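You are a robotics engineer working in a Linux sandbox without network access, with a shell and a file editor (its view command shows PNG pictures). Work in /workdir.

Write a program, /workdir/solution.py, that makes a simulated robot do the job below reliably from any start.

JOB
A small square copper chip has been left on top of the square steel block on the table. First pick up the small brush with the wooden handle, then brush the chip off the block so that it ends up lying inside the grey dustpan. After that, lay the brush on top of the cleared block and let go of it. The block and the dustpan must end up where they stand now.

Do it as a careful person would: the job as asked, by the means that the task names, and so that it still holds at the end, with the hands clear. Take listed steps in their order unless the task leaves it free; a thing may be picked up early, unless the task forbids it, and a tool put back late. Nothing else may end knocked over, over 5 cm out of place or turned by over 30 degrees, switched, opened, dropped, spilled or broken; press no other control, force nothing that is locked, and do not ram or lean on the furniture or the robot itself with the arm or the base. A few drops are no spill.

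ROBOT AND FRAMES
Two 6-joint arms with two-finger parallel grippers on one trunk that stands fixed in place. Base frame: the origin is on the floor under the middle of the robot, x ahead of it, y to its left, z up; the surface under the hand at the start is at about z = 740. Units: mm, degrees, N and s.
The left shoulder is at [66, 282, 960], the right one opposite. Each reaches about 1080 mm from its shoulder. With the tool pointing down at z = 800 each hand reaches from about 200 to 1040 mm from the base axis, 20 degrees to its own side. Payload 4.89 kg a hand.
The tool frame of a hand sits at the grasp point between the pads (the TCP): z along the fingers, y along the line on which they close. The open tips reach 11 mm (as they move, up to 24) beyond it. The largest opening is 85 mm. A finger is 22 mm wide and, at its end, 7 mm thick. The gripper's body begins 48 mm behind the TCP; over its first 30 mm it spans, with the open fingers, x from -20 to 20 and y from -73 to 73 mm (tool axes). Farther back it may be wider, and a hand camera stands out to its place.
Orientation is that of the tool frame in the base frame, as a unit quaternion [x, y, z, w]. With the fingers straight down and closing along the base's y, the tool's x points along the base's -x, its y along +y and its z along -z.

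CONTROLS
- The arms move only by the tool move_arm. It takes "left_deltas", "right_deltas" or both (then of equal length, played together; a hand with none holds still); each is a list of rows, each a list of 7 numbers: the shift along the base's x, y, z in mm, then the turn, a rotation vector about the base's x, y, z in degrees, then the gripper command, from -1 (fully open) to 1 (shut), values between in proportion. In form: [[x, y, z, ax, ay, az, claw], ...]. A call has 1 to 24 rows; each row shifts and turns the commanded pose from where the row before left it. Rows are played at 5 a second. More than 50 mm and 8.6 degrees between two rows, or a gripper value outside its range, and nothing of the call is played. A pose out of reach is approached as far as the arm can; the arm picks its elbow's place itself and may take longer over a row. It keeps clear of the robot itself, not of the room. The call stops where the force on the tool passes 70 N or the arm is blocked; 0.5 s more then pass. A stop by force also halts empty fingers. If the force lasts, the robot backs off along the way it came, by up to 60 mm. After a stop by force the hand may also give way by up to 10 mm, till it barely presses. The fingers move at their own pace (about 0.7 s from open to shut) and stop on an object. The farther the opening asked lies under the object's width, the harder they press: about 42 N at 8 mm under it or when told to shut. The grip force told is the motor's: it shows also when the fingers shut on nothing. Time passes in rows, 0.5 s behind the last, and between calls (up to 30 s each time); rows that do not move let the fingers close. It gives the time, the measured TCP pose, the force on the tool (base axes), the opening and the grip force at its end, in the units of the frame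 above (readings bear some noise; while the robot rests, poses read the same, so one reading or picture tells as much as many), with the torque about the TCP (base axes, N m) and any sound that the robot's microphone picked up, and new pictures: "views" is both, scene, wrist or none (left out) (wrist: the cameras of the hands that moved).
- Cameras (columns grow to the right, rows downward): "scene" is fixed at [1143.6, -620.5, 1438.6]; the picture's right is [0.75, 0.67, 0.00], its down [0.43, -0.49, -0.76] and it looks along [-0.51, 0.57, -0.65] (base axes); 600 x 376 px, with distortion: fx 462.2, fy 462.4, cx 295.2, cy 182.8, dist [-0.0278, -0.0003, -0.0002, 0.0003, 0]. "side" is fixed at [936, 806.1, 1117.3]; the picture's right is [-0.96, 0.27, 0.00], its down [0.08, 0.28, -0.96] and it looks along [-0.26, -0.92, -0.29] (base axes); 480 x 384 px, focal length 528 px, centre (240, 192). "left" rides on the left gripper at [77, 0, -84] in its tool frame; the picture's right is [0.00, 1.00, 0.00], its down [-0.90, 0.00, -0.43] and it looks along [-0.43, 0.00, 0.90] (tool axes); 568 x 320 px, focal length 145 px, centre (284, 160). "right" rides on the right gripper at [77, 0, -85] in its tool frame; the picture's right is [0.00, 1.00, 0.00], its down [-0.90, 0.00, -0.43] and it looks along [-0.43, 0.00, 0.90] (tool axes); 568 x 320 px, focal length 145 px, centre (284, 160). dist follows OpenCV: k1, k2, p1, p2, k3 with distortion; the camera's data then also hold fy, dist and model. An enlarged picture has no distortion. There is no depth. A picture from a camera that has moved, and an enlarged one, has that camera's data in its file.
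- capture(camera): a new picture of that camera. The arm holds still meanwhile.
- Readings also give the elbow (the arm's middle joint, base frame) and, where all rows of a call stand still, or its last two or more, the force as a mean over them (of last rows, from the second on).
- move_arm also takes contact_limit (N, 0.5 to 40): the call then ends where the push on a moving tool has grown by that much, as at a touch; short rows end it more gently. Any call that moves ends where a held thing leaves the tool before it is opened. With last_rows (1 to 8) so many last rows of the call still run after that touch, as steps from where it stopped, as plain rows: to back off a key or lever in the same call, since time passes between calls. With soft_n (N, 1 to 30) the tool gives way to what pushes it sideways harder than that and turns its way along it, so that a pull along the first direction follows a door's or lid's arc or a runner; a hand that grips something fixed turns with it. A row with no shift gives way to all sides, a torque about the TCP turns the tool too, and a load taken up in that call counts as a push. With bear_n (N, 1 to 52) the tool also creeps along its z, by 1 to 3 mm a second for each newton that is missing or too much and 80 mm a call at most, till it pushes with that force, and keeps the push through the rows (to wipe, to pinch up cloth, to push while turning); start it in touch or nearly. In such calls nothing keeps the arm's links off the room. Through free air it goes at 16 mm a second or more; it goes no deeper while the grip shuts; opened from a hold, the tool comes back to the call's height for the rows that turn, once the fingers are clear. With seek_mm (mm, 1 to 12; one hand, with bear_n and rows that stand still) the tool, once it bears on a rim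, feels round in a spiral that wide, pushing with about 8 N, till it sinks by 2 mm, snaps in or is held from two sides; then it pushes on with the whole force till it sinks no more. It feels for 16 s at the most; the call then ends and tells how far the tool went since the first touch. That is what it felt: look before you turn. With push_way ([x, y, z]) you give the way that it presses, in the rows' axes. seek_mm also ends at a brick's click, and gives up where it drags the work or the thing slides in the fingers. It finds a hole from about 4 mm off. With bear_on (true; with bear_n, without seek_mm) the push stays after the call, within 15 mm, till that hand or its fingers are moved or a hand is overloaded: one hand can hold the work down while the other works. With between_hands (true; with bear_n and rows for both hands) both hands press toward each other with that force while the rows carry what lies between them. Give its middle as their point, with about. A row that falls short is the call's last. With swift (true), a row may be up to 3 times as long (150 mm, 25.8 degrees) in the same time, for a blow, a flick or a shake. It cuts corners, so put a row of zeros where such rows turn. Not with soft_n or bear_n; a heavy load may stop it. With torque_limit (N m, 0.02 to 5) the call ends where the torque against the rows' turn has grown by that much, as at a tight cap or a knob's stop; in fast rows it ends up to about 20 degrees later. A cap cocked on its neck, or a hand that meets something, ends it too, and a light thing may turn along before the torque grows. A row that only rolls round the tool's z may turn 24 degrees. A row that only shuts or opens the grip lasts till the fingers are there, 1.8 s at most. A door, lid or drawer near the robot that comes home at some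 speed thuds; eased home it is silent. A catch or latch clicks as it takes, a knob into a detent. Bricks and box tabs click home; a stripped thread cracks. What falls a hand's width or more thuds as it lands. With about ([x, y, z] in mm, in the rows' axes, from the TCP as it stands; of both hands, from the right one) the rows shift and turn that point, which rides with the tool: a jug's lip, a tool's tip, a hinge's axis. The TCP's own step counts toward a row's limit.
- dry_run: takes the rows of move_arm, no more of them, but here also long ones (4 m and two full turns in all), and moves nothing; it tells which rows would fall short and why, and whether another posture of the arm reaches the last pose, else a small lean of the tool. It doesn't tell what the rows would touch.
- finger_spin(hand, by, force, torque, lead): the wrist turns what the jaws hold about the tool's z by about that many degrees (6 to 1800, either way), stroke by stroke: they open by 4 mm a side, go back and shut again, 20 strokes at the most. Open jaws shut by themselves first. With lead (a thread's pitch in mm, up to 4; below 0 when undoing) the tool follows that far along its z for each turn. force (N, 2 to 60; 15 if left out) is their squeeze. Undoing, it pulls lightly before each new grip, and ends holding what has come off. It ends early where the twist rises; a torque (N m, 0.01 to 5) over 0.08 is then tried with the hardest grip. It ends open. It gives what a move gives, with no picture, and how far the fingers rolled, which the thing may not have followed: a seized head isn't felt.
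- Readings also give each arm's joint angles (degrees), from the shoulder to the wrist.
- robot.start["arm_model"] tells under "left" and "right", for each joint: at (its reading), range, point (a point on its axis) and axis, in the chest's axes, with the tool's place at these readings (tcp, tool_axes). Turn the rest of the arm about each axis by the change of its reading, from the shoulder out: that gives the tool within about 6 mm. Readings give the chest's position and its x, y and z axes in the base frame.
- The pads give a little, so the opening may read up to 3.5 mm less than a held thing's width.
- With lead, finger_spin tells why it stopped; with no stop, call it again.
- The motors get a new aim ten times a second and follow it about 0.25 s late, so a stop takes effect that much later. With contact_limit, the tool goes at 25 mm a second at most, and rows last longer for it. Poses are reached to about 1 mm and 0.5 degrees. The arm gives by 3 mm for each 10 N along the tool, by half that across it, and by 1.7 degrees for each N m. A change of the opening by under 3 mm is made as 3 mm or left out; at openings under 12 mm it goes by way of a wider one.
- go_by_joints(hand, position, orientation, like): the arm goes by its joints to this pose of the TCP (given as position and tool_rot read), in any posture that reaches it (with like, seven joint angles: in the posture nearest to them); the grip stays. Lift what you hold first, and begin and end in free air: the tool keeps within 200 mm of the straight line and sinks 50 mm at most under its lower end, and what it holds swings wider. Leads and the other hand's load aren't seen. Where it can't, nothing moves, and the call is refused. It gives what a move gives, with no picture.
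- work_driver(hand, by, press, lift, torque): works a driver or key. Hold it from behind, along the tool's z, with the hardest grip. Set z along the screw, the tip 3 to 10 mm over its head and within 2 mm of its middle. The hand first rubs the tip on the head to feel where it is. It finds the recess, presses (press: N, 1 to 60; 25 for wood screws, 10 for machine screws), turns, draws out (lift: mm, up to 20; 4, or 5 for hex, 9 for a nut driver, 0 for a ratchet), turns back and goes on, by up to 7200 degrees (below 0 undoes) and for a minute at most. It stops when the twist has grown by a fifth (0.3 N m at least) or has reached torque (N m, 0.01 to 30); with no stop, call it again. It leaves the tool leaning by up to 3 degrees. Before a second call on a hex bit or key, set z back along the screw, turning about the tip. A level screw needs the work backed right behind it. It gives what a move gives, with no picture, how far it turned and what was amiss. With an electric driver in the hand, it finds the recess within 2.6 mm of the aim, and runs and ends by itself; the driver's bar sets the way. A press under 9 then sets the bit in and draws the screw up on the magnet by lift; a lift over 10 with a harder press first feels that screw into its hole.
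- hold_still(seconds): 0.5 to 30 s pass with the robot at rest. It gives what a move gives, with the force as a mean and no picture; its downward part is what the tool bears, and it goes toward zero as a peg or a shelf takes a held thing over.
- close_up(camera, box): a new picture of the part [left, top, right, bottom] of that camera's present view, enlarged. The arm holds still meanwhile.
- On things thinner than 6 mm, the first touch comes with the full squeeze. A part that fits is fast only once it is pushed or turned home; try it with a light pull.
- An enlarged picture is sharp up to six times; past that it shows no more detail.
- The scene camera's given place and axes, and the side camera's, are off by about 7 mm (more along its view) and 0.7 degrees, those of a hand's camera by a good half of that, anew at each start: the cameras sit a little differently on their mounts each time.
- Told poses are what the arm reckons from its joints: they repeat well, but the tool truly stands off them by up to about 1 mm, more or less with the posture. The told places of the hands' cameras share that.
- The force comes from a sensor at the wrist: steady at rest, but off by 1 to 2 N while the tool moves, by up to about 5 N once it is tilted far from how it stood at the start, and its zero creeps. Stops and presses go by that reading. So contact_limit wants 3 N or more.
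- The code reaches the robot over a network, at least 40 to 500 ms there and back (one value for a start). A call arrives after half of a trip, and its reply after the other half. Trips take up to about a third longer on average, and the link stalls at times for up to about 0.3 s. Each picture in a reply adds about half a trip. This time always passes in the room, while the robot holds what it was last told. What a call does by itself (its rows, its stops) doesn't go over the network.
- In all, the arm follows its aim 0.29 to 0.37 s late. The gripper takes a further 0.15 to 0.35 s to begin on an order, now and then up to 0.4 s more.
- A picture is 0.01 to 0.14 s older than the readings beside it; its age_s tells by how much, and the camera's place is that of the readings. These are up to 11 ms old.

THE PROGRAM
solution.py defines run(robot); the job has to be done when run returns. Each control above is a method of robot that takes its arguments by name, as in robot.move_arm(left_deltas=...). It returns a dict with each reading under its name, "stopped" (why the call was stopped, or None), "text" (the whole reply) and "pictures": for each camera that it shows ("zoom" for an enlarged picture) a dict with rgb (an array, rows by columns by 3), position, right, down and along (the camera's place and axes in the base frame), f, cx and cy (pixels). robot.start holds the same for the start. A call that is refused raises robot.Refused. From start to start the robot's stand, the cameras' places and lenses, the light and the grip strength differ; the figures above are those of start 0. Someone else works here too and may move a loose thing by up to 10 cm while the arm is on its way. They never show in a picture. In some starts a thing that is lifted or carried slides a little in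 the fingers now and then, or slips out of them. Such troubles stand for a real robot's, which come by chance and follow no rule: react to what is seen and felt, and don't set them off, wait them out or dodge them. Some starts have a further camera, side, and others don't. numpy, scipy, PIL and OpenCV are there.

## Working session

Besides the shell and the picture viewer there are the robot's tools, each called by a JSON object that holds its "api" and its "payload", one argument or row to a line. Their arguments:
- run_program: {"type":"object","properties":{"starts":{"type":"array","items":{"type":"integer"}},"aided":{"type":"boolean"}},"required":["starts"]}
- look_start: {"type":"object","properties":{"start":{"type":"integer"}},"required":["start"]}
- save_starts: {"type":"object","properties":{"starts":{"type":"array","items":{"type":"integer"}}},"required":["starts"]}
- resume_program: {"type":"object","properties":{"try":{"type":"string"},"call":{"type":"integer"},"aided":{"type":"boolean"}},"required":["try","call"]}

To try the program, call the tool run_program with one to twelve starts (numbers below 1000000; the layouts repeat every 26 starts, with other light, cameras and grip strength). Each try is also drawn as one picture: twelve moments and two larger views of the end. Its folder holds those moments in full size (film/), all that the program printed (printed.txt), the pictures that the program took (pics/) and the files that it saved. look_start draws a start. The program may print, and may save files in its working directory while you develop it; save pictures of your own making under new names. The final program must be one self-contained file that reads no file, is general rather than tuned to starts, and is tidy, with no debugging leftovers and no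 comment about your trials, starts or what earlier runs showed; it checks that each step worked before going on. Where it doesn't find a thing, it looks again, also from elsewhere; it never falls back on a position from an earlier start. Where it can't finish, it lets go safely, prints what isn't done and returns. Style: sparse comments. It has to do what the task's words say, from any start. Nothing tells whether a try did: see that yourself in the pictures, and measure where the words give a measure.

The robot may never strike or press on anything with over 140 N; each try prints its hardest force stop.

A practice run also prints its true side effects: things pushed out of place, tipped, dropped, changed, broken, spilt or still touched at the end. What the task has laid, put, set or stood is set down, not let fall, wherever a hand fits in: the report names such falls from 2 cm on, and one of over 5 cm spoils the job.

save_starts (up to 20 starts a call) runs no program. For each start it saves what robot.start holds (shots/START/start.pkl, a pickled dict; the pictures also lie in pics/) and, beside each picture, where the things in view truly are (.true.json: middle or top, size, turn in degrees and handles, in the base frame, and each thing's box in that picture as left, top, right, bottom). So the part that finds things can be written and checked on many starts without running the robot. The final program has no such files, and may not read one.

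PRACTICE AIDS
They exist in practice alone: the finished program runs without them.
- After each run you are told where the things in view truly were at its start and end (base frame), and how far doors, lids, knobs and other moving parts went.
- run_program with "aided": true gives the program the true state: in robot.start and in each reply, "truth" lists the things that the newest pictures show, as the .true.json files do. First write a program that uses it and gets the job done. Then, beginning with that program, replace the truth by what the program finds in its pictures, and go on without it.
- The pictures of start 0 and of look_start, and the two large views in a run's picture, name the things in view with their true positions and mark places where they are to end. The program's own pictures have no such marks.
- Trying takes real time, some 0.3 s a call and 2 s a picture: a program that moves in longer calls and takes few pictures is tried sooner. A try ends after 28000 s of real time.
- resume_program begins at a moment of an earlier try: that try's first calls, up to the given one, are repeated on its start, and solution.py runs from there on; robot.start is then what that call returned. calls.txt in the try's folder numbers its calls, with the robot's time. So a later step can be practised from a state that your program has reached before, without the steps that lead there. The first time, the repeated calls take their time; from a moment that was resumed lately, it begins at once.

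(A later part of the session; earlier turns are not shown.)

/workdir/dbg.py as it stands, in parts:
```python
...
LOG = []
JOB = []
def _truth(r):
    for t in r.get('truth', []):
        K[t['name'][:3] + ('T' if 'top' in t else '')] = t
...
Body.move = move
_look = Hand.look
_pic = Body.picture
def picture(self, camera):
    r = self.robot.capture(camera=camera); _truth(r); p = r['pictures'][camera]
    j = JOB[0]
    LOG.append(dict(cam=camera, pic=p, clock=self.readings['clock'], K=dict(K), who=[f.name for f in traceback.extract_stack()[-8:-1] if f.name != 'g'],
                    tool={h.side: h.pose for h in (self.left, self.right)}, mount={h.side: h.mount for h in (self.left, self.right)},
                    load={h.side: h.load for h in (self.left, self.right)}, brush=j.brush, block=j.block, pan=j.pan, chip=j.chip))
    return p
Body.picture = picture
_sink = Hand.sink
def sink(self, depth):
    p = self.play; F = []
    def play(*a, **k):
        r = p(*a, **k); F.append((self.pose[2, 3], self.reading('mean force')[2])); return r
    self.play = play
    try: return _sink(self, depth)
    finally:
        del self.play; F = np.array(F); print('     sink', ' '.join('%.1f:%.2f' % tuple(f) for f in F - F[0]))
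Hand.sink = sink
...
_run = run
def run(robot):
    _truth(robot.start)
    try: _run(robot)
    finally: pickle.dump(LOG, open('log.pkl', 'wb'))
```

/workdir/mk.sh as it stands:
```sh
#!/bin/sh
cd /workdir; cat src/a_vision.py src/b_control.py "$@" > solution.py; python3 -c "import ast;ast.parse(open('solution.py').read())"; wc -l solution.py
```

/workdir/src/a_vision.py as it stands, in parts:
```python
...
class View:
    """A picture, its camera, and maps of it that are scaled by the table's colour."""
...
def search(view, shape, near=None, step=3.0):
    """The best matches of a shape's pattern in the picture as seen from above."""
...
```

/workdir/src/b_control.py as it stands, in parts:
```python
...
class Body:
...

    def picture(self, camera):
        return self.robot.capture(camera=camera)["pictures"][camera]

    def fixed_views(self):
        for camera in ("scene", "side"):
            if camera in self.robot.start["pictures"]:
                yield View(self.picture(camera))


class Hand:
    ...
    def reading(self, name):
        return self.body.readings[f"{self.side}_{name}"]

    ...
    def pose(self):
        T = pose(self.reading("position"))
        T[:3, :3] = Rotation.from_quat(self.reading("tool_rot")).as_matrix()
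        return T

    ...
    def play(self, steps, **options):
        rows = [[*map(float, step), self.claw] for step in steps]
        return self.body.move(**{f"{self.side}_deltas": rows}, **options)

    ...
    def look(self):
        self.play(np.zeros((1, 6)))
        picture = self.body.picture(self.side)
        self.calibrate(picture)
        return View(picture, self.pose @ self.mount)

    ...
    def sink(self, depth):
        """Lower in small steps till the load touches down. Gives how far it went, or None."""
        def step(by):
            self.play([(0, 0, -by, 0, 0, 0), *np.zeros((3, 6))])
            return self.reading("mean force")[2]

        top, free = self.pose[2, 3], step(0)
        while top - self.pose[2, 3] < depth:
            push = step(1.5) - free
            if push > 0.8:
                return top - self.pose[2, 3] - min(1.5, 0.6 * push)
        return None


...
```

{"api": "run_program", "payload": {
  "starts": [0,4],
  "aided": true
}}

```text
start 0: the program ran to its end; ended at 118 s after 118 calls; force stops 0; side effects: dustpan was pushed out of place; brass brush is still touched; dustpan is still touched; picture: runs/015_start0/film.png
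truly, at the start (base frame, mm): brass brush middle [780.0, 185.0, 750.0], turned -180.0 degrees; copper offcut middle [800.0, -30.0, 773.0], turned 90.0 degrees; dustpan top [900.0, -270.0, 745.0], turned 90.0 degrees; steel bench block middle [800.0, -30.0, 755.0], turned 90.0 degrees; dustpan middle [900.0, -308.0, 772.0], turned 90.0 degrees
truly, at the end (base frame, mm): brass brush middle [799.0, 80.0, 800.0], turned 180.0 degrees; copper offcut middle [800.0, -30.0, 773.0], turned 90.0 degrees; dustpan top [799.0, -217.0, 755.0], turned 90.0 degrees; steel bench block middle [800.0, -30.0, 755.0], turned 90.0 degrees; dustpan middle [799.0, -258.0, 777.0], turned 90.0 degrees; plastic chair middle [910.0, -345.0, 403.0], turned -180.0 degrees; plastic chair middle [940.0, 236.0, 403.0], turned -1.0 degrees
 0.3  0.5] true in -75,4 z773
    64.4 move_pan     True brush [ 0.3  1.6 -1.4] p16/15 | block [-0.1  1.8] y-0.2 | pan [-0.6  1.5  0.1] lip 758.2/758.0 | chip [-0.7  0.3  0.5] true in -76,-1 z773
    66.7 move_pan     True brush [ 0.3  0.6 -1.4] p16/15 | block [-0.1  1.8] y-0.2 | pan [-0.5  1.7 -0. ] lip 765.7/765.7 | chip [-0.7  0.3  0.5] true in -76,0 z773
    69.8 move_pan     True brush [ 0.3  1.6 -1.4] p16/15 | block [-0.1  1.8] y-0.2 | pan [-1.2  1.4  0.1] lip 765.9/765.7 | chip [-0.7  0.3  0.5] true in -54,0 z773
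    72.2 check_hold    brush [ 0.3  1.  -1.2] p15/15 | block [-0.1  1.8] y-0.2 | pan [-0.2  1.4  0.1] lip 765.9/765.7 | chip [-0.7  0.3  0.5] true in -54,-1 z773
    73.5 see_chip     True brush [ 0.3  1.  -1.2] p15/15 | block [-0.1  1.8] y-0.2 | pan [-0.5  1.6 -0. ] lip 765.7/765.7 | chip [-1.   0.1  0.5] true in -54,-1 z773
z -0.1 end -0.50 mean -0.41 | -0.1 -0.30 -0.4 | -0.1 -0.50 -0.38 | -0.1 -0.40 -0.41
z -1.3 end -0.70 mean -0.62 | -1.2 -0.70 -0.63 | -1.3 -0.60 -0.61 | -1.3 -0.60 -0.64
z -3.4 end -0.60 mean -0.61 | -3.4 -0.70 -0.6 | -3.4 -0.70 -0.63 | -3.4 -0.50 -0.61
z -4.5 end -0.80 mean -0.72 | -4.5 -0.50 -0.73 | -4.5 -0.80 -0.72 | -4.5 -0.80 -0.76
z -6.9 end -0.60 mean -0.75 | -6.9 -0.70 -0.82 | -6.8 -0.80 -0.79 | -6.9 -0.90 -0.79
z -7.8 end -1.20 mean -1.15 | -7.9 -1.10 -1.17 | -7.8 -1.20 -1.17 | -7.9 -1.20 -1.17
z -8.9 end -0.80 mean -0.86 | -8.9 -0.70 -0.84 | -8.9 -0.80 -0.85 | -8.9 -0.90 -0.83
z -10.3 end 1.30 mean 1.24 | -10.3 0.90 1.4 | -10.3 1.60 1.39 | -10.3 1.40 1.39
clock: 117.5
left_position: [799.0, 120.2, 824.9]
left_tool_rot: [-0.678, 0.684, -0.189, -0.19]
left_contact_force: [0.3, -0.5, 1.4]
left_mean force: [0.18, -0.63, 1.39]
left_moment: [-0.23, 0.11, 0.03]
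left_width: 18.1
left_finger_force: 41.1
left_joint angles: [3.1, 48.6, 0.0, 74.2, 124.4, 58.9, 93.1]
left_elbow: [378.0, 396.0, 1240.8]
right_position: [799.6, -389.6, 778.3]
right_tool_rot: [0.643, 0.646, 0.292, -0.29]
right_contact_force: [0.7, -2.5, 3.1]
right_mean force: [0.7, -2.34, 2.38]
right_moment: [0.3, 0.43, 0.32]
right_width: 21.8
right_finger_force: 41.6
right_joint angles: [-21.8, 53.0, 0.0, 74.5, 104.8, 45.8, 58.7]
right_elbow: [378.0, -539.0, 1216.0]
chest position: [-0.2, -0.0, 960.2]
chest axes: [[1.0, 0.0, 0.0001], [0.0, 1.0, 0.0], [-0.0001, 0.0, 1.0]]
['left']
   113.7 touch_down RAISED test
   113.7 stroke RAISED test
Stopping: test.
Not done: the chip is not in the dustpan; the dustpan may be out of place; the brush is not on the block.

start 4: the program ran to its end; ended at 115 s after 100 calls; force stops 0; side effects: dustpan was pushed out of place; brass brush is still touched; dustpan is still touched; picture: runs/015_start4/film.png
truly, at the start (base frame, mm): brass brush middle [780.0, 285.0, 750.0], turned -180.0 degrees; copper offcut middle [800.0, 70.0, 773.0], turned 90.0 degrees; dustpan top [900.0, -170.0, 745.0], turned 90.0 degrees; steel bench block middle [800.0, 70.0, 755.0], turned 90.0 degrees; dustpan middle [900.0, -208.0, 772.0], turned 90.0 degrees
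truly, at the end (base frame, mm): brass brush middle [798.0, 179.0, 799.0], turned -180.0 degrees; copper offcut middle [800.0, 70.0, 773.0], turned 90.0 degrees; dustpan top [800.0, -115.0, 754.0], turned 91.0 degrees; steel bench block middle [800.0, 70.0, 755.0], turned 90.0 degrees; dustpan middle [800.0, -156.0, 776.0], turned 91.0 degrees; plastic chair middle [910.0, -245.0, 403.0], turned -180.0 degrees
 | block [-0.   2.2] y0.0 | pan [-0.3  1.4  0.2] lip 740.6/740.0 | chip [-0.3  0.8  0.5] true in -74,2 z773
    55.8 move_pan     True brush [0.1 2.  2.1] p18/17 | block [-0.   2.2] y0.0 | pan [-1.1  1.2  0.6] lip 757.0/755.4 | chip [-0.3  0.8  0.5] true in -76,1 z773
    58.6 move_pan     True brush [0.1 2.  2.1] p18/17 | block [-0.   2.2] y0.0 | pan [-0.5  1.6 -0.1] lip 765.5/765.7 | chip [-0.3  0.8  0.5] true in -75,-4 z773
    62.2 move_pan     True brush [0.1 2.  2.1] p18/17 | block [-0.   2.2] y0.0 | pan [-1.7  1.   0.6] lip 764.9/763.1 | chip [-0.3  0.8  0.5] true in -51,-2 z773
    65.0 check_hold    brush [0.1 3.  0.6] p14/14 | block [-0.   2.2] y0.0 | pan [-0.7  1.  -0.4] lip 764.9/765.7 | chip [-0.3  0.8  0.5] true in -51,-3 z773
    66.7 see_chip     True brush [0.1 3.  0.6] p14/14 | block [-0.   2.2] y0.0 | pan [-1.   1.4  0.1] lip 766.1/765.7 | chip [-0.7  1.6  0.5] true in -51,-3 z773
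z 0.1 end 0.70 mean 0.32 | 0.1 0.20 0.31 | 0.1 0.20 0.31 | 0.1 0.30 0.32
z -1.0 end 0.40 mean 0.48 | -0.9 0.60 0.54 | -0.9 0.40 0.51 | -0.9 0.40 0.49
z -2.0 end 0.70 mean 0.58 | -1.9 0.50 0.6 | -1.9 0.50 0.6 | -1.9 0.40 0.59
z -4.3 end 0.70 mean 0.69 | -4.3 0.80 0.76 | -4.3 1.00 0.74 | -4.3 0.70 0.75
z -5.3 end 0.80 mean 0.70 | -5.3 0.60 0.71 | -5.3 0.70 0.71 | -5.3 0.80 0.73
z -6.3 end 3.10 mean 2.18 | -6.4 3.00 3.18 | -6.4 2.80 3.08 | -6.4 3.20 2.97
z -7.7 end 3.80 mean 3.58 | -7.7 3.30 3.41 | -7.8 3.20 3.27 | -7.8 3.10 3.2
z -9.0 end 2.90 mean 3.22 | -9.1 2.90 2.89 | -9.1 2.60 2.79 | -9.1 2.90 2.71
clock: 113.6
left_position: [798.1, 222.2, 824.4]
left_tool_rot: [0.681, -0.676, 0.199, 0.201]
left_contact_force: [-0.8, 0.0, 2.9]
left_mean force: [-0.66, 0.13, 2.71]
left_moment: [-0.19, -0.04, 0.01]
left_width: 17.9
left_finger_force: 27.3
left_joint angles: [-5.2, 46.0, 0.0, 78.4, 121.0, 57.4, 84.2]
left_elbow: [365.0, 441.1, 1255.0]
right_position: [801.9, -287.7, 779.3]
right_tool_rot: [0.64, 0.646, 0.292, -0.295]
right_contact_force: [-0.1, -2.0, 2.5]
right_mean force: [0.17, -2.04, 2.61]
right_moment: [0.37, -0.05, 0.05]
right_width: 22.0
right_finger_force: 26.6
right_joint angles: [-14.2, 52.6, 0.0, 77.4, 113.5, 43.1, 67.9]
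right_elbow: [388.9, -495.9, 1218.0]
chest position: [-0.2, -0.1, 960.1]
chest axes: [[1.0, 0.0, 0.0001], [0.0, 1.0, 0.0], [-0.0001, 0.0, 1.0]]
['left']
   109.7 touch_down RAISED test
   109.7 stroke RAISED test
Stopping: test.
Not done: the chip is not in the dustpan; the dustpan may be out of place; the brush is not on the block.
```

```bash
cd /workdir && head -16 runs/015_start0/printed.txt | cut -c1-200; echo; head -12 runs/015_start4/printed.txt | cut -c1-200
```

```text
     8.6 survey        block [-0.1  1.8] y-0.2 | pan [-13.   15.3   0. ] lip 740.0/740.0 | chip [-0.1  1.8  0.5] true in -106,100 z773
    16.2 locate_brush  brush [-0.2  2.3  0.3] p0/0 | block [-0.1  1.8] y-0.2 | pan [-13.   15.3   0. ] lip 740.0/740.0 | chip [-0.1  1.8  0.5] true in -106,100 z773
    20.3 take_brush RAISED the brush is not where it was
Trying again: the brush is not where it was.
    28.2 locate_brush  brush [-0.1  1.6  0.3] p-0/0 | block [-0.1  1.8] y-0.2 | pan [-13.   15.3   0. ] lip 740.0/740.0 | chip [-0.1  1.8  0.5] true in -106,100 z773
    37.5 take_brush    brush [-0.1  1.6 -0.7] p-0/0 | block [-0.1  1.8] y-0.2 | pan [-13.   15.3   0. ] lip 740.0/740.0 | chip [-0.1  1.8  0.5] true in -106,100 z773
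    40.5 check_hold    brush [ 0.3  0.6 -1.4] p16/15 | block [-0.1  1.8] y-0.2 | pan [-13.   15.3   0. ] lip 740.0/740.0 | chip [-0.1  1.8  0.5] true in -106,100 z773
    40.5 see_chip     True brush [ 0.3  0.6 -1.4] p16/15 | block [-0.1  1.8] y-0.2 | pan [-13.   15.3   0. ] lip 740.0/740.0 | chip [-0.7  0.3  0.5] true in -106,100 z773
    56.1 take_pan      brush [ 0.3  1.6 -1.4] p16/15 | block [-0.1  1.8] y-0.2 | pan [0.1 1.9 0. ] lip 740.0/740.0 | chip [-0.7  0.3  0.5] true in -106,100 z773
    61.5 move_pan     True brush [ 0.3  1.6 -1.4] p16/15 | block [-0.1  1.8] y-0.2 | pan [-1.1  1.7  0. ] lip 740.0/740.0 | chip [-0.7  0.3  0.5] true in -75,4 z773
    64.4 move_pan     True brush [ 0.3  1.6 -1.4] p16/15 | block [-0.1  1.8] y-0.2 | pan [-0.6  1.5  0.1] lip 758.2/758.0 | chip [-0.7  0.3  0.5] true in -76,-1 z773
    66.7 move_pan     True brush [ 0.3  0.6 -1.4] p16/15 | block [-0.1  1.8] y-0.2 | pan [-0.5  1.7 -0. ] lip 765.7/765.7 | chip [-0.7  0.3  0.5] true in -76,0 z773
    69.8 move_pan     True brush [ 0.3  1.6 -1.4] p16/15 | block [-0.1  1.8] y-0.2 | pan [-1.2  1.4  0.1] lip 765.9/765.7 | chip [-0.7  0.3  0.5] true in -54,0 z773
    72.2 check_hold    brush [ 0.3  1.  -1.2] p15/15 | block [-0.1  1.8] y-0.2 | pan [-0.2  1.4  0.1] lip 765.9/765.7 | chip [-0.7  0.3  0.5] true in -54,-1 z773
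    73.5 see_chip     True brush [ 0.3  1.  -1.2] p15/15 | block [-0.1  1.8] y-0.2 | pan [-0.5  1.6 -0. ] lip 765.7/765.7 | chip [-1.   0.1  0.5] true in -54,-1 z773
z -0.1 end -0.50 mean -0.41 | -0.1 -0.30 -0.4 | -0.1 -0.50 -0.38 | -0.1 -0.40 -0.41

     6.9 survey        block [-0.   2.2] y0.0 | pan [ -9.9 -11.3   0. ] lip 740.0/740.0 | chip [-0.   2.2  0.5] true in -106,100 z773
    15.0 locate_brush  brush [-0.2  3.6  0.3] p0/0 | block [-0.   2.2] y0.0 | pan [ -9.9 -11.3   0. ] lip 740.0/740.0 | chip [-0.   2.2  0.5] true in -106,100 z773
    25.4 take_brush    brush [-0.2  3.6 -0.7] p0/0 | block [-0.   2.2] y0.0 | pan [ -9.9 -11.3   0. ] lip 740.0/740.0 | chip [-0.   2.2  0.5] true in -106,100 z773
    28.8 check_hold    brush [0.1 3.  1.1] p18/17 | block [-0.   2.2] y0.0 | pan [ -9.9 -11.3   0. ] lip 740.0/740.0 | chip [-0.   2.2  0.5] true in -106,100 z773
    28.8 see_chip     True brush [0.1 3.  1.1] p18/17 | block [-0.   2.2] y0.0 | pan [ -9.9 -11.3   0. ] lip 740.0/740.0 | chip [-0.3  0.8  0.5] true in -106,100 z773
    46.3 take_pan      brush [0.1 2.  2.1] p18/17 | block [-0.   2.2] y0.0 | pan [-0.4  1.3  0. ] lip 740.0/740.0 | chip [-0.3  0.8  0.5] true in -106,100 z773
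    52.4 move_pan     True brush [0.1 2.  2.1] p18/17 | block [-0.   2.2] y0.0 | pan [-0.3  1.4  0.2] lip 740.6/740.0 | chip [-0.3  0.8  0.5] true in -74,2 z773
    55.8 move_pan     True brush [0.1 2.  2.1] p18/17 | block [-0.   2.2] y0.0 | pan [-1.1  1.2  0.6] lip 757.0/755.4 | chip [-0.3  0.8  0.5] true in -76,1 z773
    58.6 move_pan     True brush [0.1 2.  2.1] p18/17 | block [-0.   2.2] y0.0 | pan [-0.5  1.6 -0.1] lip 765.5/765.7 | chip [-0.3  0.8  0.5] true in -75,-4 z773
    62.2 move_pan     True brush [0.1 2.  2.1] p18/17 | block [-0.   2.2] y0.0 | pan [-1.7  1.   0.6] lip 764.9/763.1 | chip [-0.3  0.8  0.5] true in -51,-2 z773
    65.0 check_hold    brush [0.1 3.  0.6] p14/14 | block [-0.   2.2] y0.0 | pan [-0.7  1.  -0.4] lip 764.9/765.7 | chip [-0.3  0.8  0.5] true in -51,-3 z773
    66.7 see_chip     True brush [0.1 3.  0.6] p14/14 | block [-0.   2.2] y0.0 | pan [-1.   1.4  0.1] lip 766.1/765.7 | chip [-0.7  1.6  0.5] true in -51,-3 z773
```

```bash
cd /workdir && python3 - <<'EOF'
s=open('src/b_control.py').read()
s=s.replace('''        self.play(np.zeros((1, 6)))
        picture = self.body.picture(self.side)
''','''        self.play(np.zeros((1, 6)), views="wrist")
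        picture = self.body.readings["pictures"][self.side]
''')
s=s.replace('''    def picture(self, camera):
        return self.robot.capture(camera=camera)["pictures"][camera]

''','')
s=s.replace('''                yield View(self.picture(camera))''','''                yield View(self.robot.capture(camera=camera)["pictures"][camera])''')
s=s.replace("if push > 0.8:","if push > 1.4:")
open('src/b_control.py','w').write(s)
s=open('dbg.py').read()
a=s.index('_look = Hand.look'); b=s.index('_sink = Hand.sink')
s=s[:a]+'''_look = Hand.look
def look(hand):
    v = _look(hand); self = hand.body; _truth(self.readings); j = JOB[0]
    LOG.append(dict(cam=hand.side, pic=self.readings['pictures'][hand.side], clock=self.readings['clock'], K=dict(K), who=[f.name for f in traceback.extract_stack()[-8:-1] if f.name != 'g'],
                    tool={h.side: h.pose for h in (self.left, self.right)}, mount={h.side: h.mount for h in (self.left, self.right)},
                    load={h.side: h.load for h in (self.left, self.right)}, brush=j.brush, block=j.block, pan=j.pan, chip=j.chip))
    return v
Hand.look = look
'''+s[b:]
s=s.replace("F.append((self.pose[2, 3], self.reading('mean force')[2]))","F.append((self.pose[2, 3], self.reading('mean force')[2], self.reading('contact_force')[2], self.reading('moment')[0]))").replace("'%.1f:%.2f' % tuple(f) for f in F - F[0]))","'%.1f:%.2f/%.1f/%.2f' % tuple(f) for f in F - F[0]), 'grip', self.reading('finger_force'))")
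s=s.replace("    try: _run(robot)\n","    try: _run(robot); print('~' * 1900)\n")
open('dbg.py','w').write(s)
EOF
./mk.sh dbg.py
cat > summ.py <<'EOF'
import sys,glob,re
for d in sorted(glob.glob(f'runs/{sys.argv[1]}_start*'),key=lambda d:int(d.split('start')[1])):
    print('==',d)
    for l in open(d+'/printed.txt'):
        if re.search(sys.argv[2] if len(sys.argv)>2 else 'Trying|STOP|low share|Stopping|Not done|Done|Error',l): print(l.rstrip()[:230])
EOF
sed -i "s/; print('~' \* 1900)//" dbg.py; ./mk.sh dbg.py
```

```text
1065 solution.py
1065 solution.py
```

{"api": "run_program", "payload": {
  "starts": [0,1,2,4,5,6,7,8,9,10,11,12],
  "aided": true
}}

```text
start 0: the program ran to its end; ended at 135 s after 114 calls; force stops 0; side effects: none; picture: runs/016_start0/film.png
truly, at the start (base frame, mm): brass brush middle [780.0, 185.0, 750.0], turned -180.0 degrees; copper offcut middle [800.0, -30.0, 773.0], turned 90.0 degrees; dustpan top [900.0, -270.0, 745.0], turned 90.0 degrees; steel bench block middle [800.0, -30.0, 755.0], turned 90.0 degrees; dustpan middle [900.0, -308.0, 772.0], turned 90.0 degrees
truly, at the end (base frame, mm): brass brush middle [801.0, -26.0, 780.0], turned 180.0 degrees; copper offcut middle [900.0, -256.0, 747.0], turned 90.0 degrees; dustpan top [900.0, -270.0, 745.0], turned 90.0 degrees; steel bench block middle [800.0, -30.0, 755.0], turned 90.0 degrees; dustpan middle [900.0, -308.0, 772.0], turned 90.0 degrees
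 pan [-0.4  1.6 -0.4] lip 764.8/765.7 | chip [-0.6 -1.2  0.5] true in -53,0 z773
    70.9 check_hold    brush [-0.7  0.6 -0.3] p15/15 | block [-0.3  1.8] y0.0 | pan [-0.4  1.6 -0.4] lip 764.8/765.7 | chip [-0.6 -1.2  0.5] true in -53,0 z773
    72.1 see_chip     True brush [-0.7  0.6 -0.3] p15/15 | block [-0.3  1.8] y0.0 | pan [-0.5  2.5  0.6] lip 764.8/763.1 | chip [-1.2 -0.5  0.5] true in -54,0 z773
     sink 0.0:0.00/0.0/0.00 -2.3:0.01/0.1/-0.06 -3.2:0.31/0.3/-0.03 -4.3:0.49/0.4/-0.06 -6.6:0.56/0.4/0.00 -7.3:1.84/1.9/-0.21 grip 41.6
    82.7 touch_down   0.9 brush [-0.2  0.5  6.5] p15/15 | block [-0.3  1.8] y0.0 | pan [-0.5  2.5  0.6] lip 764.8/763.1 | chip [-1.2 -0.5  0.5] true in -54,0 z773
    85.8 stroke        brush [-1.   1.4 -0.2] p16/16 | block [-0.3  1.8] y0.0 | pan [-0.5  1.5  0.6] lip 764.8/763.1 | chip [ -0.2 171.5  15.5] true in 120,1 z758
    90.0 check_hold    brush [-1.2  1.3 -0.4] p15/15 | block [-0.3  1.8] y0.0 | pan [-0.5  1.5  0.6] lip 764.8/763.1 | chip [ -0.2 171.5  15.5] true in 120,1 z758
    92.2 see_chip     True brush [-1.2  1.3 -0.4] p15/15 | block [-0.3  1.8] y0.0 | pan [-1.3  1.8  0.1] lip 763.6/763.1 | chip [-0.2  1.9  0.7] true in 120,1 z758
    96.7 move_pan     True brush [-0.2  0.3 -0.4] p15/15 | block [-0.3  1.8] y0.0 | pan [-0.6  2.4  0.3] lip 740.8/740.0 | chip [-1.2 23.9 10.7] true in 118,0 z748
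   101.1 move_pan     True brush [-0.2  0.3 -0.4] p15/15 | block [-0.3  1.8] y0.0 | pan [-0.2  1.6  0. ] lip 740.0/740.0 | chip [-98.2  55.9  11.7] true in 119,1 z747
   103.6 move_pan     True brush [-0.2  0.3 -0.4] p15/15 | block [-0.3  1.8] y0.0 | pan [0.  1.6 0. ] lip 740.0/740.0 | chip [-99.2  55.9  11.7] true in 120,1 z747
   108.8 see_chip     True brush [-1.2  0.3 -0.4] p15/15 | block [-0.3  1.8] y0.0 | pan [-0.3  2.1  0. ] lip 740.0/740.0 | chip [-0.5  1.2  1. ] true in 120,0 z747
   111.2 check_hold    brush [-0.3  0.7 -0.3] p15/16 | block [-0.3  1.8] y0.0 | pan [-0.3  2.1  0. ] lip 740.0/740.0 | chip [-0.5  1.2  1. ] true in 120,0 z747
     sink 0.0:0.00/0.0/0.00 -1.3:0.18/0.4/0.06 -2.4:0.39/0.2/0.03 -4.7:-0.17/-0.2/-0.02 -5.8:-0.22/-0.2/-0.01 -6.7:0.93/1.0/-0.12 -7.6:3.59/3.6/-0.24 grip 41.9
   124.1 touch_down   1.1 brush [-1.7 -0.1  5.7] p0/0 | block [-0.3  1.8] y0.0 | pan [-0.3  2.1  0. ] lip 740.0/740.0 | chip [-0.5  1.2  1. ] true in 120,0 z747
   132.1 locate_brush  brush [-0.   1.3  0.3] p-0/0 | block [-0.3  1.8] y0.0 | pan [-0.3  2.1  0. ] lip 740.0/740.0 | chip [-0.5  1.2  1. ] true in 120,0 z747
Done.

start 1: the program ran to its end; ended at 129 s after 103 calls; force stops 0; side effects: none; picture: runs/016_start1/film.png
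truly, at the start (base frame, mm): brass brush middle [780.0, 285.0, 750.0], turned -180.0 degrees; copper offcut middle [800.0, 70.0, 773.0], turned 90.0 degrees; dustpan top [900.0, -170.0, 745.0], turned 90.0 degrees; steel bench block middle [800.0, 70.0, 755.0], turned 90.0 degrees; dustpan middle [900.0, -208.0, 772.0], turned 90.0 degrees
truly, at the end (base frame, mm): brass brush middle [800.0, 72.0, 780.0], turned 180.0 degrees; copper offcut middle [896.0, -155.0, 747.0], turned 91.0 degrees; dustpan top [900.0, -170.0, 745.0], turned 91.0 degrees; steel bench block middle [800.0, 70.0, 755.0], turned 90.0 degrees; dustpan middle [900.0, -208.0, 772.0], turned 91.0 degrees
/15 | block [0.4 0.4] y0.2 | pan [-1.4  1.8 -0.2] lip 765.4/765.7 | chip [ 0.3 -1.9  0.5] true in -76,2 z773
    61.7 move_pan     True brush [ 0.3  1.3 -0.4] p14/15 | block [0.4 0.4] y0.2 | pan [-1.1  1.9  0.7] lip 765.1/763.1 | chip [ 0.3 -1.9  0.5] true in -55,-1 z773
    63.9 check_hold    brush [0.4 1.1 0.2] p15/16 | block [0.4 0.4] y0.2 | pan [-0.1  1.9 -0.3] lip 765.1/765.7 | chip [ 0.3 -1.9  0.5] true in -54,-2 z773
    65.2 see_chip     True brush [0.4 1.1 0.2] p15/16 | block [0.4 0.4] y0.2 | pan [-0.5  2.   0. ] lip 765.8/765.7 | chip [ 0.5 -2.4  0.5] true in -54,-2 z773
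     sink 0.0:0.00/0.0/0.00 -2.1:0.03/-0.1/-0.10 -3.1:0.02/0.1/-0.07 -4.8:0.15/0.2/-0.09 -5.6:1.32/1.7/-0.28 -6.8:2.95/2.8/-0.40 grip 28.6
    76.5 touch_down   1.6 brush [0.5 1.  6.2] p15/15 | block [0.4 0.4] y0.2 | pan [-0.5  2.   1. ] lip 765.8/763.1 | chip [ 0.5 -2.4  0.5] true in -54,-2 z773
    79.6 stroke        brush [-0.3  1.2 -0.1] p15/16 | block [0.4 0.4] y0.2 | pan [-0.5  2.   1. ] lip 765.8/763.1 | chip [  0.5 171.6  15.5] true in 119,1 z758
    83.8 check_hold    brush [ 0.3  1.5 -0.4] p15/16 | block [0.4 0.4] y0.2 | pan [-0.5  2.   1. ] lip 765.8/763.1 | chip [  0.5 171.6  15.5] true in 119,1 z758
    86.3 see_chip     True brush [ 0.3  1.5 -0.4] p15/16 | block [0.4 0.4] y0.2 | pan [-0.5  1.9  0.5] lip 764.5/763.1 | chip [0.4 1.6 1.1] true in 119,1 z758
    91.0 move_pan     True brush [ 0.3  1.5 -0.4] p15/16 | block [0.4 0.4] y0.2 | pan [-0.6  1.1  0. ] lip 740.0/740.0 | chip [-0.6 22.6 12.1] true in 120,-0 z747
    95.7 move_pan     True brush [ 0.3  1.5 -0.4] p15/16 | block [0.4 0.4] y0.2 | pan [-0.1  1.2  0. ] lip 740.1/740.0 | chip [-95.6  51.6  11.1] true in 117,4 z748
   101.3 see_chip     True brush [ 0.3  1.5 -0.4] p15/16 | block [0.4 0.4] y0.2 | pan [-1.3  2.6  0. ] lip 740.0/740.0 | chip [-1.   3.1  1. ] true in 118,4 z747
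   104.0 check_hold    brush [ 0.3  1.4 -0.7] p15/16 | block [0.4 0.4] y0.2 | pan [-1.3  2.6  0. ] lip 740.0/740.0 | chip [-1.   3.1  1. ] true in 118,4 z747
     sink 0.0:0.00/0.0/0.00 -1.2:-0.43/-0.5/-0.06 -3.2:-0.32/-0.3/0.00 -4.3:-0.48/-0.3/-0.06 -6.2:-0.28/-0.1/-0.05 -7.2:0.49/0.7/-0.21 -7.6:2.75/3.1/-0.39 grip 28.9
   117.6 touch_down   1.0 brush [-0.3  1.3  6.4] p-0/1 | block [0.4 0.4] y0.2 | pan [-1.3  2.6  0. ] lip 740.0/740.0 | chip [-1.   3.1  1. ] true in 118,4 z747
   126.1 locate_brush  brush [0.6 1.5 0.3] p-0/0 | block [0.4 0.4] y0.2 | pan [-1.3  2.6  0. ] lip 740.0/740.0 | chip [-1.   3.1  1. ] true in 118,4 z747
Done.

start 2: the program ran to its end; ended at 146 s after 111 calls; force stops 0; side effects: none; picture: runs/016_start2/film.png
truly, at the start (base frame, mm): brass brush middle [780.0, 235.0, 750.0], turned -180.0 degrees; copper offcut middle [800.0, 20.0, 773.0], turned 90.0 degrees; dustpan top [900.0, -220.0, 745.0], turned 90.0 degrees; steel bench block middle [800.0, 20.0, 755.0], turned 90.0 degrees; dustpan middle [900.0, -258.0, 772.0], turned 90.0 degrees
truly, at the end (base frame, mm): brass brush middle [800.0, 22.0, 780.0], turned 180.0 degrees; copper offcut middle [901.0, -207.0, 747.0], turned 90.0 degrees; dustpan top [900.0, -220.0, 745.0], turned 90.0 degrees; steel bench block middle [800.0, 20.0, 755.0], turned 90.0 degrees; dustpan middle [900.0, -258.0, 772.0], turned 90.0 degrees
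14/15 | block [-0.2  1.8] y0.0 | pan [-0.5  1.1  0.3] lip 764.1/763.1 | chip [-0.7  1.3  0.5] true in -52,-1 z773
    75.0 check_hold    brush [0.1 2.4 0.4] p15/15 | block [-0.2  1.8] y0.0 | pan [ 0.5  1.1 -0.7] lip 764.1/765.7 | chip [-0.7  1.3  0.5] true in -52,-2 z773
    76.4 see_chip     True brush [0.1 2.4 0.4] p15/15 | block [-0.2  1.8] y0.0 | pan [-0.9  0.9 -0.2] lip 765.2/765.7 | chip [-0.2  1.1  0.5] true in -52,-1 z773
     sink 0.0:0.00/0.0/0.00 -2.0:-0.31/-0.2/0.00 -3.2:-0.12/-0.1/-0.06 -4.9:-0.08/0.0/0.02 -6.0:0.17/0.4/0.08 -7.4:2.45/2.7/-0.23 grip 39.5
    88.1 touch_down   1.1 brush [0.8 2.4 7.5] p15/15 | block [-0.2  1.8] y0.0 | pan [-0.9  0.9  0.8] lip 765.2/763.1 | chip [-0.2  1.1  0.5] true in -52,-1 z773
    91.4 stroke        brush [ 0.2  2.8 -0.1] p15/15 | block [-0.2  1.8] y0.0 | pan [-0.9  0.9  0.8] lip 765.2/763.1 | chip [ -1.2 174.1  15.5] true in 122,-2 z758
    95.8 check_hold    brush [ 0.   2.9 -0.4] p15/15 | block [-0.2  1.8] y0.0 | pan [-0.9  0.9  0.8] lip 765.2/763.1 | chip [ -1.2 175.1  15.5] true in 122,-2 z758
    98.5 see_chip     True brush [ 0.   2.9 -0.4] p15/15 | block [-0.2  1.8] y0.0 | pan [0.2 0.4 0. ] lip 763.3/763.1 | chip [0.2 1.8 0.4] true in 122,-2 z758
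   103.5 move_pan     True brush [ 0.   2.9 -0.4] p15/15 | block [-0.2  1.8] y0.0 | pan [0.6 1.3 0. ] lip 740.0/740.0 | chip [ 0.2 23.8 11.4] true in 122,-2 z747
   108.3 move_pan     True brush [ 0.   2.9 -0.4] p15/15 | block [-0.2  1.8] y0.0 | pan [-0.   1.2 -0.8] lip 740.4/742.6 | chip [-97.8  53.8  10.4] true in 120,0 z748
   111.2 move_pan     True brush [ 0.   2.9 -0.4] p15/15 | block [-0.2  1.8] y0.0 | pan [0.6 0.5 0. ] lip 740.0/740.0 | chip [-98.8  54.8  10.4] true in 120,0 z748
   117.2 see_chip     True brush [ 0.   2.9 -0.4] p15/15 | block [-0.2  1.8] y0.0 | pan [0.7 1.5 0. ] lip 740.0/740.0 | chip [0.3 1.2 1. ] true in 120,-1 z747
   120.2 check_hold    brush [-0.7  2.9 -0.5] p15/15 | block [-0.2  1.8] y0.0 | pan [0.7 1.5 0. ] lip 740.0/740.0 | chip [0.3 1.2 1. ] true in 120,-1 z747
     sink 0.0:0.00/0.0/0.00 -1.8:0.06/0.2/-0.05 -3.0:0.26/0.1/-0.10 -4.4:0.06/-0.2/-0.08 -6.6:-0.13/-0.2/-0.04 -7.2:1.19/1.3/-0.24 -7.9:3.34/3.2/-0.44 grip 39.8
   134.3 touch_down   0.7 brush [0.3 2.7 6. ] p0/0 | block [-0.2  1.8] y0.0 | pan [0.7 1.5 0. ] lip 740.0/740.0 | chip [0.3 1.2 1. ] true in 120,-1 z747
   143.2 locate_brush  brush [0.3 2.9 0.3] p-0/0 | block [-0.2  1.8] y0.0 | pan [0.7 1.5 0. ] lip 740.0/740.0 | chip [0.3 1.2 1. ] true in 120,-1 z747
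Done.

start 4: the program ran to its end; ended at 129 s after 96 calls; force stops 0; side effects: none; picture: runs/016_start4/film.png
truly, at the start (base frame, mm): brass brush middle [780.0, 285.0, 750.0], turned -180.0 degrees; copper offcut middle [800.0, 70.0, 773.0], turned 90.0 degrees; dustpan top [900.0, -170.0, 745.0], turned 90.0 degrees; steel bench block middle [800.0, 70.0, 755.0], turned 90.0 degrees; dustpan middle [900.0, -208.0, 772.0], turned 90.0 degrees
truly, at the end (base frame, mm): brass brush middle [800.0, 72.0, 780.0], turned 180.0 degrees; copper offcut middle [898.0, -155.0, 747.0], turned 90.0 degrees; dustpan top [900.0, -169.0, 745.0], turned 90.0 degrees; steel bench block middle [800.0, 70.0, 755.0], turned 90.0 degrees; dustpan middle [900.0, -207.0, 772.0], turned 90.0 degrees
/15 | block [-0.2  2.2] y-0.0 | pan [-0.7  1.5  0.6] lip 764.7/763.1 | chip [-0.7  1.   0.5] true in -73,-5 z773
    59.7 move_pan     True brush [0.  2.7 1.1] p15/15 | block [-0.2  2.2] y-0.0 | pan [-0.8  1.3  0.6] lip 764.9/763.1 | chip [-0.7  1.   0.5] true in -51,1 z773
    62.2 check_hold    brush [-0.5  2.6  0.9] p15/15 | block [-0.2  2.2] y-0.0 | pan [-0.8  1.3  0.6] lip 764.9/763.1 | chip [-0.7  1.   0.5] true in -51,1 z773
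    63.7 see_chip     True brush [-0.5  2.6  0.9] p15/15 | block [-0.2  2.2] y-0.0 | pan [-1.1  1.3  0.9] lip 765.5/763.1 | chip [-0.7  1.4  0.5] true in -51,1 z773
     sink 0.0:0.00/0.0/0.00 -1.0:0.08/0.1/-0.03 -2.1:-0.11/-0.3/-0.05 -4.3:0.05/-0.1/0.00 -5.5:0.15/0.1/0.02 -6.4:1.91/2.3/-0.21 grip 27.3
    75.5 touch_down   1.3 brush [0.6 2.5 7. ] p15/14 | block [-0.2  2.2] y-0.0 | pan [-1.1  1.3  0.9] lip 765.5/763.1 | chip [-0.7  1.4  0.5] true in -51,1 z773
    78.8 stroke        brush [-0.2 -0.7  2.9] p15/15 | block [-0.2  2.2] y-0.0 | pan [-1.1  1.3  0.9] lip 765.5/763.1 | chip [  0.3 172.4  15.5] true in 120,2 z758
    83.3 check_hold    brush [-0.1  2.5  2.7] p23/22 | block [-0.2  2.2] y-0.0 | pan [-1.1  1.3  0.9] lip 765.5/763.1 | chip [  0.3 172.4  15.5] true in 120,2 z758
    86.0 see_chip     True brush [-0.1  2.5  2.7] p23/22 | block [-0.2  2.2] y-0.0 | pan [-1.2  1.1  0.5] lip 764.4/763.1 | chip [-0.7  2.3  1.2] true in 120,2 z758
    91.1 move_pan     True brush [-0.1  2.5  2.7] p23/22 | block [-0.2  2.2] y-0.0 | pan [-0.5  1.2  0.3] lip 740.8/740.0 | chip [-0.7 23.3 11.2] true in 118,2 z748
    96.1 move_pan     True brush [-0.1  2.5  2.7] p23/22 | block [-0.2  2.2] y-0.0 | pan [-0.5  0.9  0.4] lip 741.0/740.0 | chip [-99.7  56.3  12.2] true in 120,2 z747
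   102.3 see_chip     True brush [-0.1  2.5  2.7] p23/22 | block [-0.2  2.2] y-0.0 | pan [-0.8  2.1  0. ] lip 740.0/740.0 | chip [-1.2  3.3  1. ] true in 120,2 z747
   105.6 check_hold    brush [-0.1  2.8  2.1] p15/14 | block [-0.2  2.2] y-0.0 | pan [-0.8  2.1  0. ] lip 740.0/740.0 | chip [-1.2  3.3  1. ] true in 120,2 z747
     sink 0.0:0.00/0.0/0.00 -1.2:-0.03/-0.1/0.01 -3.2:-0.08/0.0/-0.02 -4.3:0.05/0.0/0.02 -5.1:2.61/3.4/0.04 grip 26.4
   116.7 touch_down   3.4 brush [-0.3  3.6  6.4] p-0/1 | block [-0.2  2.2] y-0.0 | pan [-0.8  2.1  0. ] lip 740.0/740.0 | chip [-1.2  3.3  1. ] true in 120,2 z747
   125.7 locate_brush  brush [-0.2  3.3  0.3] p-0/0 | block [-0.2  2.2] y-0.0 | pan [-0.8  2.1  0. ] lip 740.0/740.0 | chip [-1.2  3.3  1. ] true in 120,2 z747
Done.

start 5: the program ran to its end; ended at 185 s after 147 calls; force stops 0; side effects: none; picture: runs/016_start5/film.png
truly, at the start (base frame, mm): brass brush middle [780.0, 235.0, 750.0], turned -180.0 degrees; copper offcut middle [800.0, 20.0, 773.0], turned 90.0 degrees; dustpan top [900.0, -220.0, 745.0], turned 90.0 degrees; steel bench block middle [800.0, 20.0, 755.0], turned 90.0 degrees; dustpan middle [900.0, -258.0, 772.0], turned 90.0 degrees
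truly, at the end (base frame, mm): brass brush middle [800.0, 24.0, 780.0], turned 180.0 degrees; copper offcut middle [891.0, -205.0, 747.0], turned 91.0 degrees; dustpan top [900.0, -221.0, 745.0], turned 90.0 degrees; steel bench block middle [800.0, 20.0, 755.0], turned 90.0 degrees; dustpan middle [900.0, -259.0, 772.0], turned 90.0 degrees
1.2  0.4] lip 764.1/763.1 | chip [ 0.2 -0.1 -1.5] true in 16,3 z769
   115.0 check_hold    brush [-0.6  1.3  0.2] p15/16 | block [-0.   1.8] y-0.0 | pan [-0.6  1.2  0.4] lip 764.1/763.1 | chip [ 0.2 -0.1 -1.5] true in 16,3 z769
   117.8 see_chip     True brush [-0.6  1.3  0.2] p15/16 | block [-0.   1.8] y-0.0 | pan [-0.9  1.2  0.6] lip 764.7/763.1 | chip [0.3 2.2 0.9] true in 16,3 z769
     sink 0.0:0.00/0.0/0.00 -2.0:0.28/0.6/0.06 -3.4:0.03/0.1/0.06 -5.0:0.34/0.1/0.00 -6.0:0.70/0.6/-0.14 -6.9:2.65/2.5/-0.27 grip 22.1
   129.9 touch_down   1.9 brush [-0.9  1.4  6.5] p15/15 | block [-0.   1.8] y-0.0 | pan [-0.9  1.2  0.6] lip 764.7/763.1 | chip [0.3 2.2 1.9] true in 16,3 z768
   132.5 stroke        brush [-0.5  2.  -0.1] p15/16 | block [-0.   1.8] y-0.0 | pan [-0.9  1.2  0.6] lip 764.7/763.1 | chip [  1.3 107.2  11.9] true in 122,4 z758
   137.0 check_hold    brush [-0.8  1.3 -0.3] p15/16 | block [-0.   1.8] y-0.0 | pan [-0.9  1.2  0.6] lip 764.7/763.1 | chip [  1.3 107.2  11.9] true in 122,4 z758
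   139.7 see_chip     True brush [-0.8  1.3  0.7] p15/16 | block [-0.   1.8] y-0.0 | pan [-0.8  0.9  0.2] lip 763.7/763.1 | chip [0.5 1.2 0.6] true in 122,4 z758
     low share dustpan 0.59 see_pan
   144.4 move_pan     True brush [-0.8  1.3  0.7] p15/16 | block [-0.   1.8] y-0.0 | pan [-0.7  1.   0.3] lip 740.7/740.0 | chip [ 0.5 13.2 10.6] true in 120,4 z748
   149.2 move_pan     True brush [-0.8  1.3  0.7] p15/16 | block [-0.   1.8] y-0.0 | pan [0.5 1.4 0.2] lip 740.6/740.0 | chip [-91.5  51.2  11.6] true in 117,9 z747
   152.0 move_pan     True brush [-0.8  1.3  0.7] p15/16 | block [-0.   1.8] y-0.0 | pan [-0.1  1.1  0.2] lip 740.6/740.0 | chip [-93.5  52.2  11.6] true in 118,9 z747
   158.4 see_chip     True brush [-0.8  1.3  0.7] p15/16 | block [-0.   1.8] y-0.0 | pan [-0.6  2.3  0. ] lip 740.0/740.0 | chip [-0.4  2.3  1. ] true in 118,9 z747
   161.1 check_hold    brush [-1.4  1.4  0.3] p14/15 | block [-0.   1.8] y-0.0 | pan [-0.6  2.3  0. ] lip 740.0/740.0 | chip [-0.4  2.3  1. ] true in 118,9 z747
     sink 0.0:0.00/0.0/0.00 -1.2:-0.14/-0.4/-0.07 -3.6:-0.26/-0.5/-0.10 -4.3:0.18/0.0/0.02 -5.7:0.37/0.1/-0.03 -6.8:2.39/2.8/-0.17 grip 22.8
   173.6 touch_down   1.7 brush [-0.7  1.9  6.1] p0/1 | block [-0.   1.8] y-0.0 | pan [-0.6  2.3  0. ] lip 740.0/740.0 | chip [-0.4  2.3  1. ] true in 118,9 z747
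   182.3 locate_brush  brush [0.6 1.4 0.3] p-0/0 | block [-0.   1.8] y-0.0 | pan [-0.6  2.3  0. ] lip 740.0/740.0 | chip [-0.4  2.3  1. ] true in 118,9 z747
Done.

start 6: the program ran to its end; ended at 154 s after 124 calls; force stops 0; side effects: none; picture: runs/016_start6/film.png
truly, at the start (base frame, mm): brass brush middle [780.0, 185.0, 750.0], turned -180.0 degrees; copper offcut middle [800.0, -30.0, 773.0], turned 90.0 degrees; dustpan top [900.0, -270.0, 745.0], turned 90.0 degrees; steel bench block middle [800.0, -30.0, 755.0], turned 90.0 degrees; dustpan middle [900.0, -308.0, 772.0], turned 90.0 degrees
truly, at the end (base frame, mm): brass brush middle [800.0, -27.0, 780.0], turned 180.0 degrees; copper offcut middle [903.0, -256.0, 747.0], turned 90.0 degrees; dustpan top [901.0, -270.0, 745.0], turned 90.0 degrees; steel bench block middle [800.0, -30.0, 755.0], turned 90.0 degrees; dustpan middle [901.0, -308.0, 772.0], turned 90.0 degrees
 | pan [-0.4  0.2  0.2] lip 766.3/765.7 | chip [-0.2 -2.3  0.5] true in -53,0 z773
    84.5 check_hold    brush [-0.8  0.3 -0. ] p15/15 | block [-0.1  0.2] y0.1 | pan [-0.4  0.2  0.2] lip 766.3/765.7 | chip [-0.2 -2.3  0.5] true in -53,0 z773
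    85.9 see_chip     True brush [-0.8  0.3 -0. ] p15/15 | block [-0.1  0.2] y0.1 | pan [-0.2  0.   0.1] lip 766.0/765.7 | chip [-0.3 -2.2  0.5] true in -52,-3 z773
     sink 0.0:0.00/0.0/0.00 -2.1:0.30/0.1/-0.05 -3.1:-0.07/-0.1/-0.03 -5.0:-0.02/-0.1/-0.04 -6.1:0.18/0.0/-0.05 -7.5:1.46/2.2/-0.20 grip 23.6
    97.4 touch_down   0.3 brush [0.5 1.1 7.1] p15/15 | block [-0.1  0.2] y0.1 | pan [-0.2  1.   0.1] lip 766.0/765.7 | chip [-0.3 -2.2  0.5] true in -54,0 z773
   100.5 stroke        brush [-0.2  0.4 -0.3] p15/15 | block [-0.1  0.2] y0.1 | pan [-0.2  1.   1.1] lip 766.0/763.1 | chip [ -3.3 170.8  15.5] true in 120,-3 z758
   104.9 check_hold    brush [-0.6  0.5  0.2] p15/15 | block [-0.1  0.2] y0.1 | pan [-0.2  1.   1.1] lip 766.0/763.1 | chip [ -3.3 170.8  15.5] true in 120,-3 z758
   107.5 see_chip     True brush [-0.6  0.5  0.2] p15/15 | block [-0.1  0.2] y0.1 | pan [-0.3  0.7  0.4] lip 764.3/763.1 | chip [0.  0.8 1. ] true in 120,-3 z758
   112.3 move_pan     True brush [-0.6  0.5  0.2] p15/15 | block [-0.1  0.2] y0.1 | pan [-0.4  0.7  0. ] lip 740.0/740.0 | chip [-1.  22.8 12. ] true in 120,-3 z747
   117.1 move_pan     True brush [-0.6  0.5  0.2] p15/15 | block [-0.1  0.2] y0.1 | pan [-0.   0.6  0. ] lip 740.0/740.0 | chip [-97.   52.8  11. ] true in 120,-2 z748
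   119.8 move_pan     True brush [-0.6  0.5  0.2] p15/15 | block [-0.1  0.2] y0.1 | pan [-0.2  0.5  0. ] lip 740.0/740.0 | chip [-100.    53.8   11. ] true in 120,-2 z748
   125.7 see_chip     True brush [-0.6  0.5  0.2] p15/15 | block [-0.1  0.2] y0.1 | pan [-0.1  0.9  0. ] lip 740.0/740.0 | chip [0.3 1.2 1. ] true in 120,-2 z747
   128.3 check_hold    brush [-0.2  0.3  0.1] p15/15 | block [-0.1  0.2] y0.1 | pan [-0.1  0.9  0. ] lip 740.0/740.0 | chip [0.3 1.2 1. ] true in 120,-2 z747
     sink 0.0:0.00/0.0/0.00 -1.0:0.08/0.4/0.08 -3.5:-0.19/0.0/0.11 -4.6:0.13/0.3/0.12 -5.8:0.26/0.5/0.09 -7.2:0.33/0.6/0.08 -7.2:2.91/3.4/0.07 grip 24.0
   142.1 touch_down   1.5 brush [-0.7  0.5  6.6] p-0/0 | block [-0.1  0.2] y0.1 | pan [-0.1  0.9  0. ] lip 740.0/740.0 | chip [0.3 1.2 1. ] true in 120,-2 z747
   150.8 locate_brush  brush [-0.1  1.7  0.3] p-0/0 | block [-0.1  0.2] y0.1 | pan [-0.1  0.9  0. ] lip 740.0/740.0 | chip [0.3 1.2 1. ] true in 120,-2 z747
Done.

start 7: the program ran to its end; ended at 144 s after 103 calls; force stops 0; side effects: none; picture: runs/016_start7/film.png
truly, at the start (base frame, mm): brass brush middle [780.0, 285.0, 750.0], turned -180.0 degrees; copper offcut middle [800.0, 70.0, 773.0], turned 90.0 degrees; dustpan top [900.0, -170.0, 745.0], turned 90.0 degrees; steel bench block middle [800.0, 70.0, 755.0], turned 90.0 degrees
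truly, at the end (base frame, mm): brass brush middle [800.0, 71.0, 780.0], turned -179.0 degrees; copper offcut middle [898.0, -155.0, 747.0], turned 90.0 degrees; dustpan top [901.0, -170.0, 745.0], turned 90.0 degrees; steel bench block middle [800.0, 70.0, 755.0], turned 90.0 degrees; dustpan middle [901.0, -208.0, 772.0], turned 90.0 degrees
 [-0.2 -2.5  0.5] true in -77,-5 z773
    79.4 move_pan     True brush [ 1.3  1.7 -0.3] p14/15 | block [ 0.4 -0. ] y-0.1 | pan [0.3 2.  0.2] lip 766.4/765.7 | chip [-0.2 -2.5  0.5] true in -54,1 z773
    81.8 check_hold    brush [1.  1.8 0.3] p16/16 | block [ 0.4 -0. ] y-0.1 | pan [0.3 2.  0.2] lip 766.4/765.7 | chip [-0.2 -2.5  0.5] true in -54,1 z773
    83.2 see_chip     True brush [1.  1.8 0.3] p16/16 | block [ 0.4 -0. ] y-0.1 | pan [-0.6  2.   0.3] lip 766.4/765.7 | chip [ 0.2 -2.4  0.5] true in -54,1 z773
     sink 0.0:0.00/0.0/0.00 -1.1:-0.07/-0.3/0.03 -3.4:0.04/0.1/0.00 -4.4:-0.14/-0.3/-0.04 -6.5:0.51/0.9/-0.07 -7.0:1.90/1.7/-0.23 grip 38.0
    94.6 touch_down   1.3 brush [0.5 1.1 7. ] p15/15 | block [ 0.4 -0. ] y-0.1 | pan [-0.6  2.   0.3] lip 766.4/765.7 | chip [ 0.2 -2.4  0.5] true in -54,1 z773
    97.8 stroke        brush [0.2 1.1 0.4] p15/15 | block [ 0.4 -0. ] y-0.1 | pan [-0.6  2.   1.3] lip 766.4/763.1 | chip [  0.2 171.6  15.5] true in 120,1 z758
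   102.2 check_hold    brush [0.5 1.4 0.8] p19/20 | block [ 0.4 -0. ] y-0.1 | pan [-0.6  2.   1.3] lip 766.4/763.1 | chip [  0.2 171.6  15.5] true in 120,1 z758
     low share dustpan 0.66 see_pan
   104.9 see_chip     True brush [0.5 1.4 0.8] p19/20 | block [ 0.4 -0. ] y-0.1 | pan [-0.2  1.7  0.5] lip 764.6/763.1 | chip [0.7 2.5 1.3] true in 120,1 z758
   109.8 move_pan     True brush [0.5 2.4 0.8] p19/20 | block [ 0.4 -0. ] y-0.1 | pan [1.  1.9 0.5] lip 741.2/740.0 | chip [ 0.7 24.5 11.3] true in 120,1 z748
   114.5 move_pan     True brush [0.5 2.4 0.8] p19/20 | block [ 0.4 -0. ] y-0.1 | pan [-0.3  1.4  0. ] lip 740.0/740.0 | chip [-93.3  52.5  11.3] true in 118,3 z748
   117.3 move_pan     True brush [0.5 2.4 0.8] p19/20 | block [ 0.4 -0. ] y-0.1 | pan [-0.4  1.9  0.1] lip 740.3/740.0 | chip [-97.3  52.5  11.3] true in 118,3 z748
   123.2 see_chip     True brush [0.5 2.4 0.8] p19/20 | block [ 0.4 -0. ] y-0.1 | pan [0.1 2.9 0. ] lip 740.0/740.0 | chip [0.5 2.7 1. ] true in 118,3 z747
   126.5 check_hold    brush [0.5 2.  0.5] p15/16 | block [ 0.4 -0. ] y-0.1 | pan [0.1 2.9 0. ] lip 740.0/740.0 | chip [0.5 2.7 1. ] true in 118,3 z747
     sink 0.0:0.00/0.0/0.00 -1.1:1.70/2.2/-0.21 grip 37.8
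   132.5 touch_down   7.0 brush [0.2 1.6 4.4] p0/3 | block [ 0.4 -0. ] y-0.1 | pan [0.1 2.9 0. ] lip 740.0/740.0 | chip [0.5 2.7 1. ] true in 118,3 z747
   141.1 locate_brush  brush [1.  2.4 0.3] p-0/0 | block [ 0.4 -0. ] y-0.1 | pan [0.1 2.9 0. ] lip 740.0/740.0 | chip [0.5 2.7 1. ] true in 118,3 z747
Done.

start 8: the program ran to its end; ended at 132 s after 102 calls; force stops 0; side effects: none; picture: runs/016_start8/film.png
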